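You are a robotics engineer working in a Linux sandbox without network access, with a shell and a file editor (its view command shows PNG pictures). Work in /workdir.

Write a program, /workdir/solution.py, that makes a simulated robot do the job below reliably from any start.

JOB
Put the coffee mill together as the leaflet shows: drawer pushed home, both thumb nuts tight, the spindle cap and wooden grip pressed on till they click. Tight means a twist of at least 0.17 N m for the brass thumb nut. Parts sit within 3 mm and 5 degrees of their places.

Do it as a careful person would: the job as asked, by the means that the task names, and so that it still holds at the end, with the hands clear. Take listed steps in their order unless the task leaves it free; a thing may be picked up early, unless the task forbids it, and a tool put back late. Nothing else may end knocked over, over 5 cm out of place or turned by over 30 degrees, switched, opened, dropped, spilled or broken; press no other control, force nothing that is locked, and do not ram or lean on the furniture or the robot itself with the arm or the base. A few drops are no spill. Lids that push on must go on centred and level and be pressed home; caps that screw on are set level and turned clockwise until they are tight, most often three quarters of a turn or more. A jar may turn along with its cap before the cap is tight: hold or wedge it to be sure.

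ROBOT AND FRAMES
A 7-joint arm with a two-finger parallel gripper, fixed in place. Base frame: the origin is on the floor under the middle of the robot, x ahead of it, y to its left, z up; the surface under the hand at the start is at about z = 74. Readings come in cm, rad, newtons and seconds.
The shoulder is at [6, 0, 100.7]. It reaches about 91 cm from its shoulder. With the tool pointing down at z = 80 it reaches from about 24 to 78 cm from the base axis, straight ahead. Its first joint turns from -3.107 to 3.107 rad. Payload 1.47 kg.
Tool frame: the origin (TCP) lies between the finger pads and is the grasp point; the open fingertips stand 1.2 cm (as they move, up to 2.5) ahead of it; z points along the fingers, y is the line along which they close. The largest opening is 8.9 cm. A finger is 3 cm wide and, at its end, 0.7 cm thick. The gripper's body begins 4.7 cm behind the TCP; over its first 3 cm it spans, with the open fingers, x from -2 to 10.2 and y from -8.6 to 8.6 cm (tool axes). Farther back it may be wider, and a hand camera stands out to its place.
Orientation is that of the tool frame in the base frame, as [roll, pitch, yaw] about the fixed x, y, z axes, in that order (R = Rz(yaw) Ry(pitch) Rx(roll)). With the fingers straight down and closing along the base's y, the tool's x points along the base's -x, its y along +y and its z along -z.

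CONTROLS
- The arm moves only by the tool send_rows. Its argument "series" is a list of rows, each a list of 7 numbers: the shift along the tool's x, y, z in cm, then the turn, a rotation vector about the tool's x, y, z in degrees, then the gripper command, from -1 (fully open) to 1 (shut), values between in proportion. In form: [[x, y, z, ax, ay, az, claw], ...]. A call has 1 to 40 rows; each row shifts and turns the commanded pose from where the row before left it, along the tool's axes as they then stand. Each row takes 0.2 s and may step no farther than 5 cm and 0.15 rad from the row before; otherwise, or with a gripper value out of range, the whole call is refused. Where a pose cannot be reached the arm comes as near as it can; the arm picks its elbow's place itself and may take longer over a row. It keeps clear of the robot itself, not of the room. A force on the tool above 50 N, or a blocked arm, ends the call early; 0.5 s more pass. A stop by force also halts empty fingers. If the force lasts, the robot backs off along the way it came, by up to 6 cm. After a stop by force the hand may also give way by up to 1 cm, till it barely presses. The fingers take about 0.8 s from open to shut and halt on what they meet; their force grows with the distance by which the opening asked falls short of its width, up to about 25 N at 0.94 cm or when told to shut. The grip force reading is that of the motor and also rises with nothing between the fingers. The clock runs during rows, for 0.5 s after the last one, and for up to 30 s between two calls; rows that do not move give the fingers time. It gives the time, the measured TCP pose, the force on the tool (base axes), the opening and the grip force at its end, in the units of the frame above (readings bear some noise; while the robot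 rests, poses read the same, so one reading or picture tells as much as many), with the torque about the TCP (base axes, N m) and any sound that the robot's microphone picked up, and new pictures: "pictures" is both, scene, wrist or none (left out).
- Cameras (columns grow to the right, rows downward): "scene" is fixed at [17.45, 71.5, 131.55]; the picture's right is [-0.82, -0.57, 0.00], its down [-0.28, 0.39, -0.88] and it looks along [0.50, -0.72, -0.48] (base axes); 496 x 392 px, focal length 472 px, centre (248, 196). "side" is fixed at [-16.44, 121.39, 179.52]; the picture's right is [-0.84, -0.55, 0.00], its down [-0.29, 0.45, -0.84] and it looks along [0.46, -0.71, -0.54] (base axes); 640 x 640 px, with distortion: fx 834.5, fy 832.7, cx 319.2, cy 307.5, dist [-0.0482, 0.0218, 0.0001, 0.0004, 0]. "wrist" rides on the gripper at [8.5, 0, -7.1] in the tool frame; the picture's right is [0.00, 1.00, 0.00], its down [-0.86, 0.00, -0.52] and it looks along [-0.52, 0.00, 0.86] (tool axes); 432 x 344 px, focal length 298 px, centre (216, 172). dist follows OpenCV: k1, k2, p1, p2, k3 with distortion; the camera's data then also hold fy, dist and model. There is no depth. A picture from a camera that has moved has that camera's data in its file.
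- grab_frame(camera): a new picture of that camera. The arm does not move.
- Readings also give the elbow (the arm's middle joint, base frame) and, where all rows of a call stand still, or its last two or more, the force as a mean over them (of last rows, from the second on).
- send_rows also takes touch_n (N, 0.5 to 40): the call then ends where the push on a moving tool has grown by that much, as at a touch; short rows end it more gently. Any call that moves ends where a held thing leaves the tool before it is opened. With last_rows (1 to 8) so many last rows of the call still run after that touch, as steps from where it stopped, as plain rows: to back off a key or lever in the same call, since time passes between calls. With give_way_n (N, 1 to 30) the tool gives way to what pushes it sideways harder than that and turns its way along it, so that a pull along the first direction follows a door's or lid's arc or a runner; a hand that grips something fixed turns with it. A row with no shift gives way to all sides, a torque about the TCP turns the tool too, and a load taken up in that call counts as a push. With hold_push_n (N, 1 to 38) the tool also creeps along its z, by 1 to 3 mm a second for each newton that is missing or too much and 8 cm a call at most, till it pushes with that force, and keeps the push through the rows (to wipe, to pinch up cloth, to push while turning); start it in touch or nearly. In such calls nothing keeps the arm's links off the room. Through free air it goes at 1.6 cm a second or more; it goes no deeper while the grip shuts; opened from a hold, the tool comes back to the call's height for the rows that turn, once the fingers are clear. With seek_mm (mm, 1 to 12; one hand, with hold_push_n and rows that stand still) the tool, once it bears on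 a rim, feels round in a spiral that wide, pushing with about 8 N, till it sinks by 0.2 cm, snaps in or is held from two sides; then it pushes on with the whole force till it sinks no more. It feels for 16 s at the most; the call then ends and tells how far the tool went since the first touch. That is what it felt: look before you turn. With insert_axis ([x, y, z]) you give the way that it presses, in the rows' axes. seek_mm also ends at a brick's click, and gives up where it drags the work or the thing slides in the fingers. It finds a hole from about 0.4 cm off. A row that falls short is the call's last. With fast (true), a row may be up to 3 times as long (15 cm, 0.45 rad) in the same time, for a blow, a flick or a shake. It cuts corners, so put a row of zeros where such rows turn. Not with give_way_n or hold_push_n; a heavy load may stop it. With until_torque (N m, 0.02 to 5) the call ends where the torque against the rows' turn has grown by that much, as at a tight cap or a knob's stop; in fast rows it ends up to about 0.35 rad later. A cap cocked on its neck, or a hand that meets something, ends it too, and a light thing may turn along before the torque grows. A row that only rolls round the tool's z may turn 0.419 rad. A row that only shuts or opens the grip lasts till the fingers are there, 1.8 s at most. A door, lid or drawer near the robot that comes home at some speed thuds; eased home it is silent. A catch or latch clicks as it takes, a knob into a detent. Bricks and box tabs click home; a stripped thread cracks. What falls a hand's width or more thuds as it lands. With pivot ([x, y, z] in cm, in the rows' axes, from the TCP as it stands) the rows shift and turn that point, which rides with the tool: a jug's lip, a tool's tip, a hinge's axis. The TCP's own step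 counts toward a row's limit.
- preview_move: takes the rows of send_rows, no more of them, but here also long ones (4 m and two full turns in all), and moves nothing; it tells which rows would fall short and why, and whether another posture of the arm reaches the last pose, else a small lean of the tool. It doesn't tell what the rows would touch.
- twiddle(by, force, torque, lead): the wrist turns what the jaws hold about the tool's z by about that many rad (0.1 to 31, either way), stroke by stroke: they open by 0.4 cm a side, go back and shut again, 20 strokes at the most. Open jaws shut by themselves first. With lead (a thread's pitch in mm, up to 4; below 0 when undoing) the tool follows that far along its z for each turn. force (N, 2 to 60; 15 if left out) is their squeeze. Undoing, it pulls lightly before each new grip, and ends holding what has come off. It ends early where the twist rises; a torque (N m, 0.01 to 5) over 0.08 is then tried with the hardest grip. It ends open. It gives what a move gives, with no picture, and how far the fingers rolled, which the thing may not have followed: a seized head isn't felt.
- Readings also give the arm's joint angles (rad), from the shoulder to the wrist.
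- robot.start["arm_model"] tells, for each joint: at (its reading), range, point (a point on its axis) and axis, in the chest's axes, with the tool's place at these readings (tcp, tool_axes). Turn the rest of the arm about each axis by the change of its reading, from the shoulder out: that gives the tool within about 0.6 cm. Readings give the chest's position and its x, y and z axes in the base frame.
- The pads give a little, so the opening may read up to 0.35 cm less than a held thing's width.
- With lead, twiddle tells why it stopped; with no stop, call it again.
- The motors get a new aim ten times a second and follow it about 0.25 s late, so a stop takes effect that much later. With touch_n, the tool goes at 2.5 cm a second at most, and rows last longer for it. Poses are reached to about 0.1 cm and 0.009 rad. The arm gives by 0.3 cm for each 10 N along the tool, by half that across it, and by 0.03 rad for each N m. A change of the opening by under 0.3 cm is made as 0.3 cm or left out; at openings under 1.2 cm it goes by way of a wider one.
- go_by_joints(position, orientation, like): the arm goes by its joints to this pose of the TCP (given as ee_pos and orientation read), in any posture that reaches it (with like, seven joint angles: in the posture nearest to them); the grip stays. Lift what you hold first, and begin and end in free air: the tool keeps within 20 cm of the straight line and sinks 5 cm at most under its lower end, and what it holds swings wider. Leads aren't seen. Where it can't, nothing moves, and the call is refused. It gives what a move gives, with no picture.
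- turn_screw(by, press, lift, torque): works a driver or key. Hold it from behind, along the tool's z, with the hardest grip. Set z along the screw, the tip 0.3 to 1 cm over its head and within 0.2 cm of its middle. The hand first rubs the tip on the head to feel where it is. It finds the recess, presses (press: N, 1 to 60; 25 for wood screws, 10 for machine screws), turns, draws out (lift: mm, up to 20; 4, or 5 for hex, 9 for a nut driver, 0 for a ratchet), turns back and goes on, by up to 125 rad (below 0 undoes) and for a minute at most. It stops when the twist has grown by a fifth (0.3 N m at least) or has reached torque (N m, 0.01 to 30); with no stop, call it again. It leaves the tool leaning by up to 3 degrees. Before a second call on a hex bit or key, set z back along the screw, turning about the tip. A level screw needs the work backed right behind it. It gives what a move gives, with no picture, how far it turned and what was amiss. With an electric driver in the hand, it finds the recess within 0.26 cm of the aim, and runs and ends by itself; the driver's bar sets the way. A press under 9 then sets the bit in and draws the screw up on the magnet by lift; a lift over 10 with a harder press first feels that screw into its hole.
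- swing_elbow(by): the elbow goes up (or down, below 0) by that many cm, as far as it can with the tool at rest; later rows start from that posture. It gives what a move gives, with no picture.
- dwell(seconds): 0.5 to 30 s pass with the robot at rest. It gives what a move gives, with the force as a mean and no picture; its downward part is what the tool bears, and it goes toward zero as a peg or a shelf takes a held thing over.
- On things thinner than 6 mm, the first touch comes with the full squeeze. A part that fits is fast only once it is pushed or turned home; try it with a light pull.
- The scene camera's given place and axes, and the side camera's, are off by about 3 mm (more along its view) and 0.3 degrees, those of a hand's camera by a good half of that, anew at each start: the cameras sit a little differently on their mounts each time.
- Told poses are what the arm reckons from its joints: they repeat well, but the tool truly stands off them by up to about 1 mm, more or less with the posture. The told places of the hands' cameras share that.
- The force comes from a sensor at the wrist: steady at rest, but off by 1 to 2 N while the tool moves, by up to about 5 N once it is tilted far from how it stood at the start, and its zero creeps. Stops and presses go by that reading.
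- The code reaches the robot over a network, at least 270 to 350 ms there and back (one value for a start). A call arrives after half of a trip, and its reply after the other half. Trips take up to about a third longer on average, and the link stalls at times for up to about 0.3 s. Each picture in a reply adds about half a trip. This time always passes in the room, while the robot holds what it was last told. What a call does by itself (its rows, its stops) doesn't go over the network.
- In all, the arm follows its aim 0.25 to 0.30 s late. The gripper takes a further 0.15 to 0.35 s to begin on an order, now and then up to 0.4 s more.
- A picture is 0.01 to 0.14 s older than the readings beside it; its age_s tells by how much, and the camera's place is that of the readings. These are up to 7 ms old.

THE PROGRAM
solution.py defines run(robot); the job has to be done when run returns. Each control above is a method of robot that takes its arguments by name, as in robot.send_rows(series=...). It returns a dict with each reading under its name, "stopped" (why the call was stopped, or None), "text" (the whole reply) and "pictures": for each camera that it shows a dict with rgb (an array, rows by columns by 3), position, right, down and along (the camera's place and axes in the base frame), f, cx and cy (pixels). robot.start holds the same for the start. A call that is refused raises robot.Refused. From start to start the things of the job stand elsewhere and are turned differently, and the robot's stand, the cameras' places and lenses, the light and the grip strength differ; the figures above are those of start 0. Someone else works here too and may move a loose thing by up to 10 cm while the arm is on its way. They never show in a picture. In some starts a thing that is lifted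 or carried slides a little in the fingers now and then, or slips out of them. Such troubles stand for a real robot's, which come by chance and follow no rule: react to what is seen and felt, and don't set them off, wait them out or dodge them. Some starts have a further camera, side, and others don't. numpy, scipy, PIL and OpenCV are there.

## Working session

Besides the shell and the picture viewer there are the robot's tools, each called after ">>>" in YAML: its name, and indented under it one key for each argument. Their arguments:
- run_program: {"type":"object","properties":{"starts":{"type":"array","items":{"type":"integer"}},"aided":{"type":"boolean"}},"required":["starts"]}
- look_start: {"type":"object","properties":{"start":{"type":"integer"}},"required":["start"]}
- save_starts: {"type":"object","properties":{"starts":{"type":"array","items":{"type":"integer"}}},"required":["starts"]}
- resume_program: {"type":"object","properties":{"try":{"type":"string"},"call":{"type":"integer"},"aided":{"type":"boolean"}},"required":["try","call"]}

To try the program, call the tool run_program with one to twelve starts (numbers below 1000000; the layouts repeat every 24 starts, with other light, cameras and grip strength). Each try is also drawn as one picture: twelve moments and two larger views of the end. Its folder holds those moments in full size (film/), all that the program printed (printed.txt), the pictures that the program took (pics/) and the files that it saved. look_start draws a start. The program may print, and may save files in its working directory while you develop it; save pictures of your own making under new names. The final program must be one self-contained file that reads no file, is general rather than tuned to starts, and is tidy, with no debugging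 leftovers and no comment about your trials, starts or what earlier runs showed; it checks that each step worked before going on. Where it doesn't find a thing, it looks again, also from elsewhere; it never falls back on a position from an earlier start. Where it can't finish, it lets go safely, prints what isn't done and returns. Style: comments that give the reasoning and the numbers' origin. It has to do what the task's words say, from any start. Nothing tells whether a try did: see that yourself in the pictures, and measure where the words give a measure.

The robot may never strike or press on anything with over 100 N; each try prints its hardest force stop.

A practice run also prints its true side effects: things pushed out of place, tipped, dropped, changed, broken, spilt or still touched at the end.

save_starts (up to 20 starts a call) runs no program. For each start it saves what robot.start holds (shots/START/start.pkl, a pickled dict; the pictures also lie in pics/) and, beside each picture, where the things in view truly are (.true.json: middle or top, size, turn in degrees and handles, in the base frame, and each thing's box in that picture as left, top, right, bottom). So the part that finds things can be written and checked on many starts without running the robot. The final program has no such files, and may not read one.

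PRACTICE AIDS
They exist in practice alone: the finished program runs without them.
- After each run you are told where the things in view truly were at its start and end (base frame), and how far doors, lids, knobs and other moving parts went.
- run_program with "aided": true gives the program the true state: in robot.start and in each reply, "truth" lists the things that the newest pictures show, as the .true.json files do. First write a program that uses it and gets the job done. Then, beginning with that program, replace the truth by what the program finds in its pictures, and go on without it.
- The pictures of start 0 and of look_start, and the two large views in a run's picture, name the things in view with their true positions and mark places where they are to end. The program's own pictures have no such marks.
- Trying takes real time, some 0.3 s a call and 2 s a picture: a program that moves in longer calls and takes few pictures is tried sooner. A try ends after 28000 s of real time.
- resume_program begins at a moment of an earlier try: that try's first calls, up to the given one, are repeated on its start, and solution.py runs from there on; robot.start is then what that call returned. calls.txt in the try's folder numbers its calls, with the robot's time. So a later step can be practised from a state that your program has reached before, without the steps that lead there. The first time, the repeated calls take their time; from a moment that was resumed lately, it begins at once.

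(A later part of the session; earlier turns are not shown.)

```bash
cd /workdir; ls; cat tmp/lib0.py; cat tmp/t1.py
```

```text
pics
runs
shots
solution.py
start0
tmp
import numpy as np, cv2, pickle, json
from scipy.spatial.transform import Rotation as Rot
np.set_printoptions(precision=2,suppress=True,linewidth=170)
CAM_P=np.array([8.5,0,-7.1]); 
CAM_R=np.array([[0,1,0],[-0.856,0,-0.517],[-0.517,0,0.856]]).T
def rz(a): return Rot.from_euler('z',a,degrees=True).as_matrix()
def ry(a): return Rot.from_euler('y',a,degrees=True).as_matrix()
def rx(a): return Rot.from_euler('x',a,degrees=True).as_matrix()
def down(yaw=0,pitch=0):
    "camera side toward azimuth yaw; pitch>0 tilts the fingers toward the camera side"
    return rz(yaw)@ry(-pitch)@np.diag([1.,-1,-1])
def rodr(v): return cv2.Rodrigues(np.asarray(v,float))[0]
def logr(R): return Rot.from_matrix(R).as_rotvec()
LOG=open('log.txt','a',buffering=1)
_p=print
def print(*a): _p(*a,file=LOG)
class Arm:
    def __init__(s,robot):
        s.r=robot; s.take(robot.start); s.cp,s.cR=s.p,s.R; s.g=-1; s.n=0
        s.m={k:np.array(v) for k,v in pickle.load(open('/workdir/shots/0/start.pkl','rb'))['arm_model'].items()} if 'arm_model' not in robot.start else {k:np.array(v) for k,v in robot.start['arm_model'].items()}
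    def fk(s,q):
        m=s.m;R=np.eye(3);t=np.zeros(3);P=[];A=[]
        for i in range(7):
            p=R@m['point'][i]+t;a=R@m['axis'][i];P.append(p);A.append(a)
            Q=rodr(a/np.linalg.norm(a)*(q[i]-m['at'][i]))
            R=Q@R;t=Q@(t-p)+p
        x=R@m['tcp']+t;P=np.array(P);A=np.array(A)
        return x+[0,0,100.7],R@m['tool_axes'].T,np.vstack([np.cross(A,x-P).T/30,A.T])
    def ik(s,p,R):
        az=np.arctan2(p[1],p[0]-6); q=np.array([az,0.4,0,1.5,0,1.2,0.])
        x,Q,J=s.fk(q); q[6]=(np.arctan2((Q.T@R)[1,0],(Q.T@R)[0,0]))
        for i in range(100):
            x,Q,J=s.fk(q); e=np.r_[(p-x)/30,logr(R@Q.T)]
            if np.linalg.norm(e)<1e-4: break
            J[:,2]=0
            d=J.T@np.linalg.solve(J@J.T+1e-3*np.eye(6),e); q=q+d/max(1,np.abs(d).max()/0.3)
        q[6]=(q[6]+np.pi)%(2*np.pi)-np.pi
        return q,np.linalg.norm(e)<3e-3 and (q>s.m['range'][:,0]).all() and (q<s.m['range'][:,1]).all()
    def take(s,o):
        s.o=o; s.p=np.array(o['ee_pos'],float); s.R=Rot.from_euler('xyz',o['orientation']).as_matrix(); s.q=np.array(o['joint angles']); return o
    def rows(s,wps,step=4.0,turn=0.13):
        rows=[];p,R=s.cp,s.cR
        for (q,Q) in wps:
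            q=np.array(q,float); Q=R if Q is None else Q
            rv=Rot.from_matrix(R.T@Q).as_rotvec()
            n=max(1,int(np.ceil(max(np.linalg.norm(q-p)/step,np.linalg.norm(rv)/turn))))
            d=(q-p)/n; dR=Rot.from_rotvec(rv/n).as_matrix()
            for i in range(n):
                rows.append([*(R.T@d),*np.degrees(rv/n),s.g]); R=R@dR
            p=q
        return [[float(x) for x in r] for r in rows]
    def go(s,p,R=None,step=4.0,turn=0.13,**k):
        rows=s.rows([(p,R)],step,turn)
        while rows:
            o=s.take(s.r.send_rows(series=rows[:40],**k)); rows=rows[40:]
            if o['stopped']: break
        R=s.cR if R is None else R; p=np.array(p,float)
        if 'out of reach' in o['text']: print('SHORT',p,s.p); s.cp,s.cR=s.p,s.R; assert np.linalg.norm(p-s.p)<3
        elif o['stopped'] and 'measured one' in o['stopped']: s.cp,s.cR=s.p,s.R
        elif o['stopped']:
            d=p-s.cp; s.cp=s.cp+d*((s.p-s.cp)@d)/(d@d+1e-9); s.cR=s.R if np.linalg.norm(logr(R.T@s.cR))>.01 else R
        else:
            s.cp,s.cR=p,R
            if np.linalg.norm(o['contact_force'])<2.5: s.cp=p+.3*(s.p-p); s.cR=rodr(.3*logr(s.R@R.T))@R
        return o
    def jump(s,p,R):
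        q,ok=s.ik(np.array(p,float),R)
        if not ok: print('no ik',p); return None
        o=s.take(s.r.go_by_joints(position=[float(x) for x in p],orientation=[float(x) for x in Rot.from_matrix(R).as_euler('xyz')],like=[float(x) for x in q])); s.cp,s.cR=s.p,s.R; return o
    def grip(s,g):
        s.g=g; return s.take(s.r.send_rows(series=[[0,0,0,0,0,0,g]]))
    def look(s,name=None,cam='wrist'):
        o=s.r.grab_frame(camera=cam)
        if name:
            c=o['pictures'][cam]; c['truth']=o.get('truth'); c['p']=s.p; c['R']=s.R; c['opening']=s.o['opening']
            pickle.dump(c,open(name+'.pkl','wb')); cv2.imwrite(name+'.png',c['rgb'][...,::-1])
        return o
    def viewpose(s,target,dist,R):
        a=R@CAM_R[:,2]; c=np.array(target)-dist*a
        return c-R@CAM_P
    def show(s,t=''):
        o=s.o; print(t,'t',o['t'],'p',s.p,'rpy',np.degrees(o['orientation']),'F',o['contact_force'],'M',o['moment'],'open',o['opening'],o['gripper_force'],(o['stopped'] or '')[:75], [l for l in o['text'].split('\n') if not l.startswith(('stopped','t:','ee_','orient','contact','moment','opening','gripper_f','joint','elbow','chest'))])

def G(w): return float(np.clip(1-2*w/8.89,-1,1))
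def tip(w): return np.interp(w,[0,1.1,2.2,3.6,5.3,7.07,8.89],[2.47,2.54,2.57,2.45,2.25,1.87,1.25])
def run(robot):
    A=Arm(robot)
    M=np.array([68.9,-6.4]); ex=rz(-93)[:2,0]; ey=rz(-93)[:2,1]
    def tr(name): print('   ',[(t['name'],t['centre'],t['yaw'],t['tilt']) for t in robot.grab_frame(camera='scene')['truth'] if name[:4] in t['name'] or 'spindle' in t['name'] or 'coffee' in t['name']])
    def move(xy,z,R,hi=97):
        A.go([*A.cp[:2],max(hi,A.cp[2])]); 
        xy=np.array(xy); r=np.linalg.norm(xy-[6,0]); q=xy if r<66 else [6,0]+(xy-[6,0])*66/r
        A.go([*q,hi],R)
        if r>=66: A.go([*xy,z+8],R)
        A.go([*xy,z],R)
    def do(name,xy,z0,w,h,to,ztop,zend,yaw=0,yaw2=0,F=4,keep=False):
        A.g=G(w+1.2); off=h+tip(w)
        move(xy,z0+off,down(yaw)); A.grip(1); A.show(name+' grip')
        A.go([*xy,z0+off+3],down(yaw),step=1)
        xy=np.array(xy); r=np.linalg.norm(xy-[6,0]); q=xy if r<64 else [6,0]+(xy-[6,0])*64/r
        A.go([*xy,z0+off+7]);A.go([*q,max(ztop,90)+off+1.5])
        A.go([*to,max(ztop,90)+off+1.5],down(yaw2)); A.go([*to,ztop+off+.4],down(yaw2)); A.look(name+'_a')
        for i in range(2):
            A.go([*to,zend+off],down(yaw2),step=.15,touch_n=F); A.show(f'  foot at {A.p[2]-off:.2f}')
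            if not A.o['stopped']: break
        A.look(name+'_b')
        if abs(A.o['opening']-w)>.08: print('SLIP');1/0
        if keep: return
        A.grip(G(w+1.0)); A.go([*to,max(97,ztop+off+3)],down(yaw2)); A.look(name+'_c'); tr(name)
    def burr(): do('burr',[73.3,16.7],74.8,4.2,1.7,M,83.4,80.5)
    def spindle(): do('spindle',[69.5,10.5],74.8,.8,7.0,M,84.5,78.5,0,-3)
    def spring(): do('spring',[61.9,26.2],74.8,1.6,.4,M,94,87.3)
    def collar(): do('collar',[63,14.5],75.4,2.2,0,M,94,87.2)
    def p1(): do('pillar1',[73.3,6.6],74,1.6,2.9,M+6.8*ex,89.9,82.5,130,-3)
    A.jump([55,0,100],down(0))
    for f in (burr,spindle,spring,collar): f()
```

```bash
cd /workdir; cat tmp/geo.py; cat tmp/mo.py; cat tmp/tab.py; ls runs; ls shots
```

```text
import numpy as np, pickle, cv2, json
def ray(c,u,v):
    fy=c.get('fy',c['f'])
    x,y=(u-c['cx'])/c['f'],(v-c['cy'])/fy
    if 'dist' in c:
        K=np.array([[c['f'],0,c['cx']],[0,fy,c['cy']],[0,0,1]])
        x,y=cv2.undistortPoints(np.array([[[u,v]]],float),K,np.array(c['dist'],float))[0,0]
    d=x*np.array(c['right'])+y*np.array(c['down'])+np.array(c['along'])
    return np.array(c['position']),d/np.linalg.norm(d)
def tri(rays):
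    A=np.zeros((3,3));b=np.zeros(3)
    for o,d in rays:
        M=np.eye(3)-np.outer(d,d);A+=M;b+=M@o
    return np.linalg.solve(A,b)
def onz(c,u,v,z):
    o,d=ray(c,u,v);return o+d*(z-o[2])/d[2]
def start(s): return pickle.load(open(f'/workdir/shots/{s}/start.pkl','rb'))
def load(f): return pickle.load(open(f,'rb'))
def proj(c,P):
    d=np.asarray(P,float)-c['position'];z=d@c['along']
    return np.stack([c['cx']+c['f']*(d@c['right'])/z,c['cy']+c['f']*(d@c['down'])/z],-1)
def rect(c,o,eu,ev,ur,vr,s=60,gamma=1.0,grid=True,tick=1.0):
    "plane picture: u to the right, v upward"
    u=np.arange(ur[0],ur[1],1/s);v=np.arange(vr[1],vr[0],-1/s)
    P=np.array(o,float)+u[None,:,None]*np.array(eu,float)+v[:,None,None]*np.array(ev,float)
    q=proj(c,P).astype(np.float32)-0.5
    im=cv2.remap(c['rgb'][...,::-1],q[...,0],q[...,1],cv2.INTER_CUBIC)
    im=(255*(im/255.)**gamma).astype(np.uint8)
    if grid:
        ov=im.copy()
        for a in np.arange(np.ceil(ur[0]/tick),ur[1]/tick)*tick:
            x=int(round((a-ur[0])*s));cv2.line(ov,(x,0),(x,im.shape[0]),(255,255,0),1);cv2.putText(im,f'{a:g}',(x+1,10),0,.35,(0,0,255),1)
        for a in np.arange(np.ceil(vr[0]/tick),vr[1]/tick)*tick:
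            y=int(round((vr[1]-a)*s));cv2.line(ov,(0,y),(im.shape[1],y),(255,255,0),1);cv2.putText(im,f'{a:g}',(1,y-2),0,.35,(0,0,255),1)
        im=cv2.addWeighted(ov,.3,im,.7,0)
    return im
def side(c,xy,ur,vr,**k):
    d=np.r_[np.array(xy)-c['position'][:2],0];d/=np.linalg.norm(d)
    return rect(c,[*xy,0],np.cross(d,[0,0,1]),[0,0,1],ur,vr,**k)
def top(c,xyz,w,h=None,yaw=0,**k):
    h=h or w;a=np.radians(yaw)
    return rect(c,xyz,[np.sin(a),-np.cos(a),0],[np.cos(a),np.sin(a),0],(-w,w),(-h,h),**k)
def tile(ims,W=1900,out='/workdir/tmp/z.png'):
    rows=[[]];w=0
    for i in ims:
        if w+i.shape[1]>W and rows[-1]: rows.append([]);w=0
        rows[-1].append(i);w+=i.shape[1]+4
    R=[]
    for r in rows:
        h=max(i.shape[0] for i in r)
        R.append(np.hstack([cv2.copyMakeBorder(i,0,h-i.shape[0]+4,0,4,0) for i in r]))
    w=max(i.shape[1] for i in R)
    cv2.imwrite(out,np.vstack([cv2.copyMakeBorder(i,0,0,0,w-i.shape[1],0) for i in R]))
def circ(c,im,ctr,r,col,k,R=np.eye(3)):
    a=np.linspace(0,2*np.pi,60);P=np.array(ctr)+r*(np.outer(np.cos(a),R[:,0])+np.outer(np.sin(a),R[:,1]))
    cv2.polylines(im,[(proj(c,P)*k*16-8).astype(np.int32)],True,col,1,cv2.LINE_AA,4)
def big(c,k,gamma=.6):
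    return cv2.resize((255*(c['rgb'][...,::-1]/255.)**gamma).astype(np.uint8),None,fx=k,fy=k,interpolation=cv2.INTER_CUBIC)
import cv2,numpy as np,sys
# usage: mo.py out cols scale rot files...
out,cols,sc,rot=sys.argv[1],int(sys.argv[2]),float(sys.argv[3]),int(sys.argv[4])
ims=[]
for f in sys.argv[5:]:
    im=cv2.imread(f)
    if rot: im=cv2.rotate(im,cv2.ROTATE_180)
    im=cv2.resize(im,None,fx=sc,fy=sc,interpolation=cv2.INTER_CUBIC if sc>1 else cv2.INTER_AREA)
    cv2.putText(im,f.split('/')[-1][:-4],(3,14),0,0.5,(0,0,255),1)
    ims.append(im)
h=max(i.shape[0] for i in ims);w=max(i.shape[1] for i in ims)
ims=[cv2.copyMakeBorder(i,0,h-i.shape[0],0,w-i.shape[1],0) for i in ims]
while len(ims)%cols: ims.append(np.zeros_like(ims[0]))
cv2.imwrite(out,np.vstack([np.hstack(ims[i:i+cols]) for i in range(0,len(ims),cols)]))
import json,glob,pickle,collections
R=collections.defaultdict(list)
for s in list(range(28))+[48,49,50,51]:
    T={}
    for f in glob.glob(f'shots/{s}/pics/*.true.json'):
        for t in json.load(open(f))['things']:
            T[(t['name'],tuple(t['centre']))]=t
    d=pickle.load(open(f'shots/{s}/start.pkl','rb'))
    print(s,d['ee_pos'],d['orientation'],d['chest position'],list(d['pictures']),[ (d['pictures'][c]['rgb'].shape,d['pictures'][c]['f']) for c in ('wrist','scene')],d['pictures']['scene']['position'])
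    for k,t in sorted(T.items()): R[t['name']].append((s,t['centre'],t['yaw'],t['tilt']))
for n,l in R.items():
    print(n)
    print('  '+'; '.join(f"{s}:{c[0]},{c[1]},{c[2]} y{y:.0f} t{t}" for s,c,y,t in l))
003_start0
004_start13
005_start13
006_start13
007_start0
008_start0
009_start13
010_start13
011_start13
012_start13
013_start37
013_start61
013_start85
0
1
10
11
12
13
14
15
16
17
18
19
2
20
21
22
23
24
25
26
27
3
4
48
49
5
50
51
6
7
8
9
```

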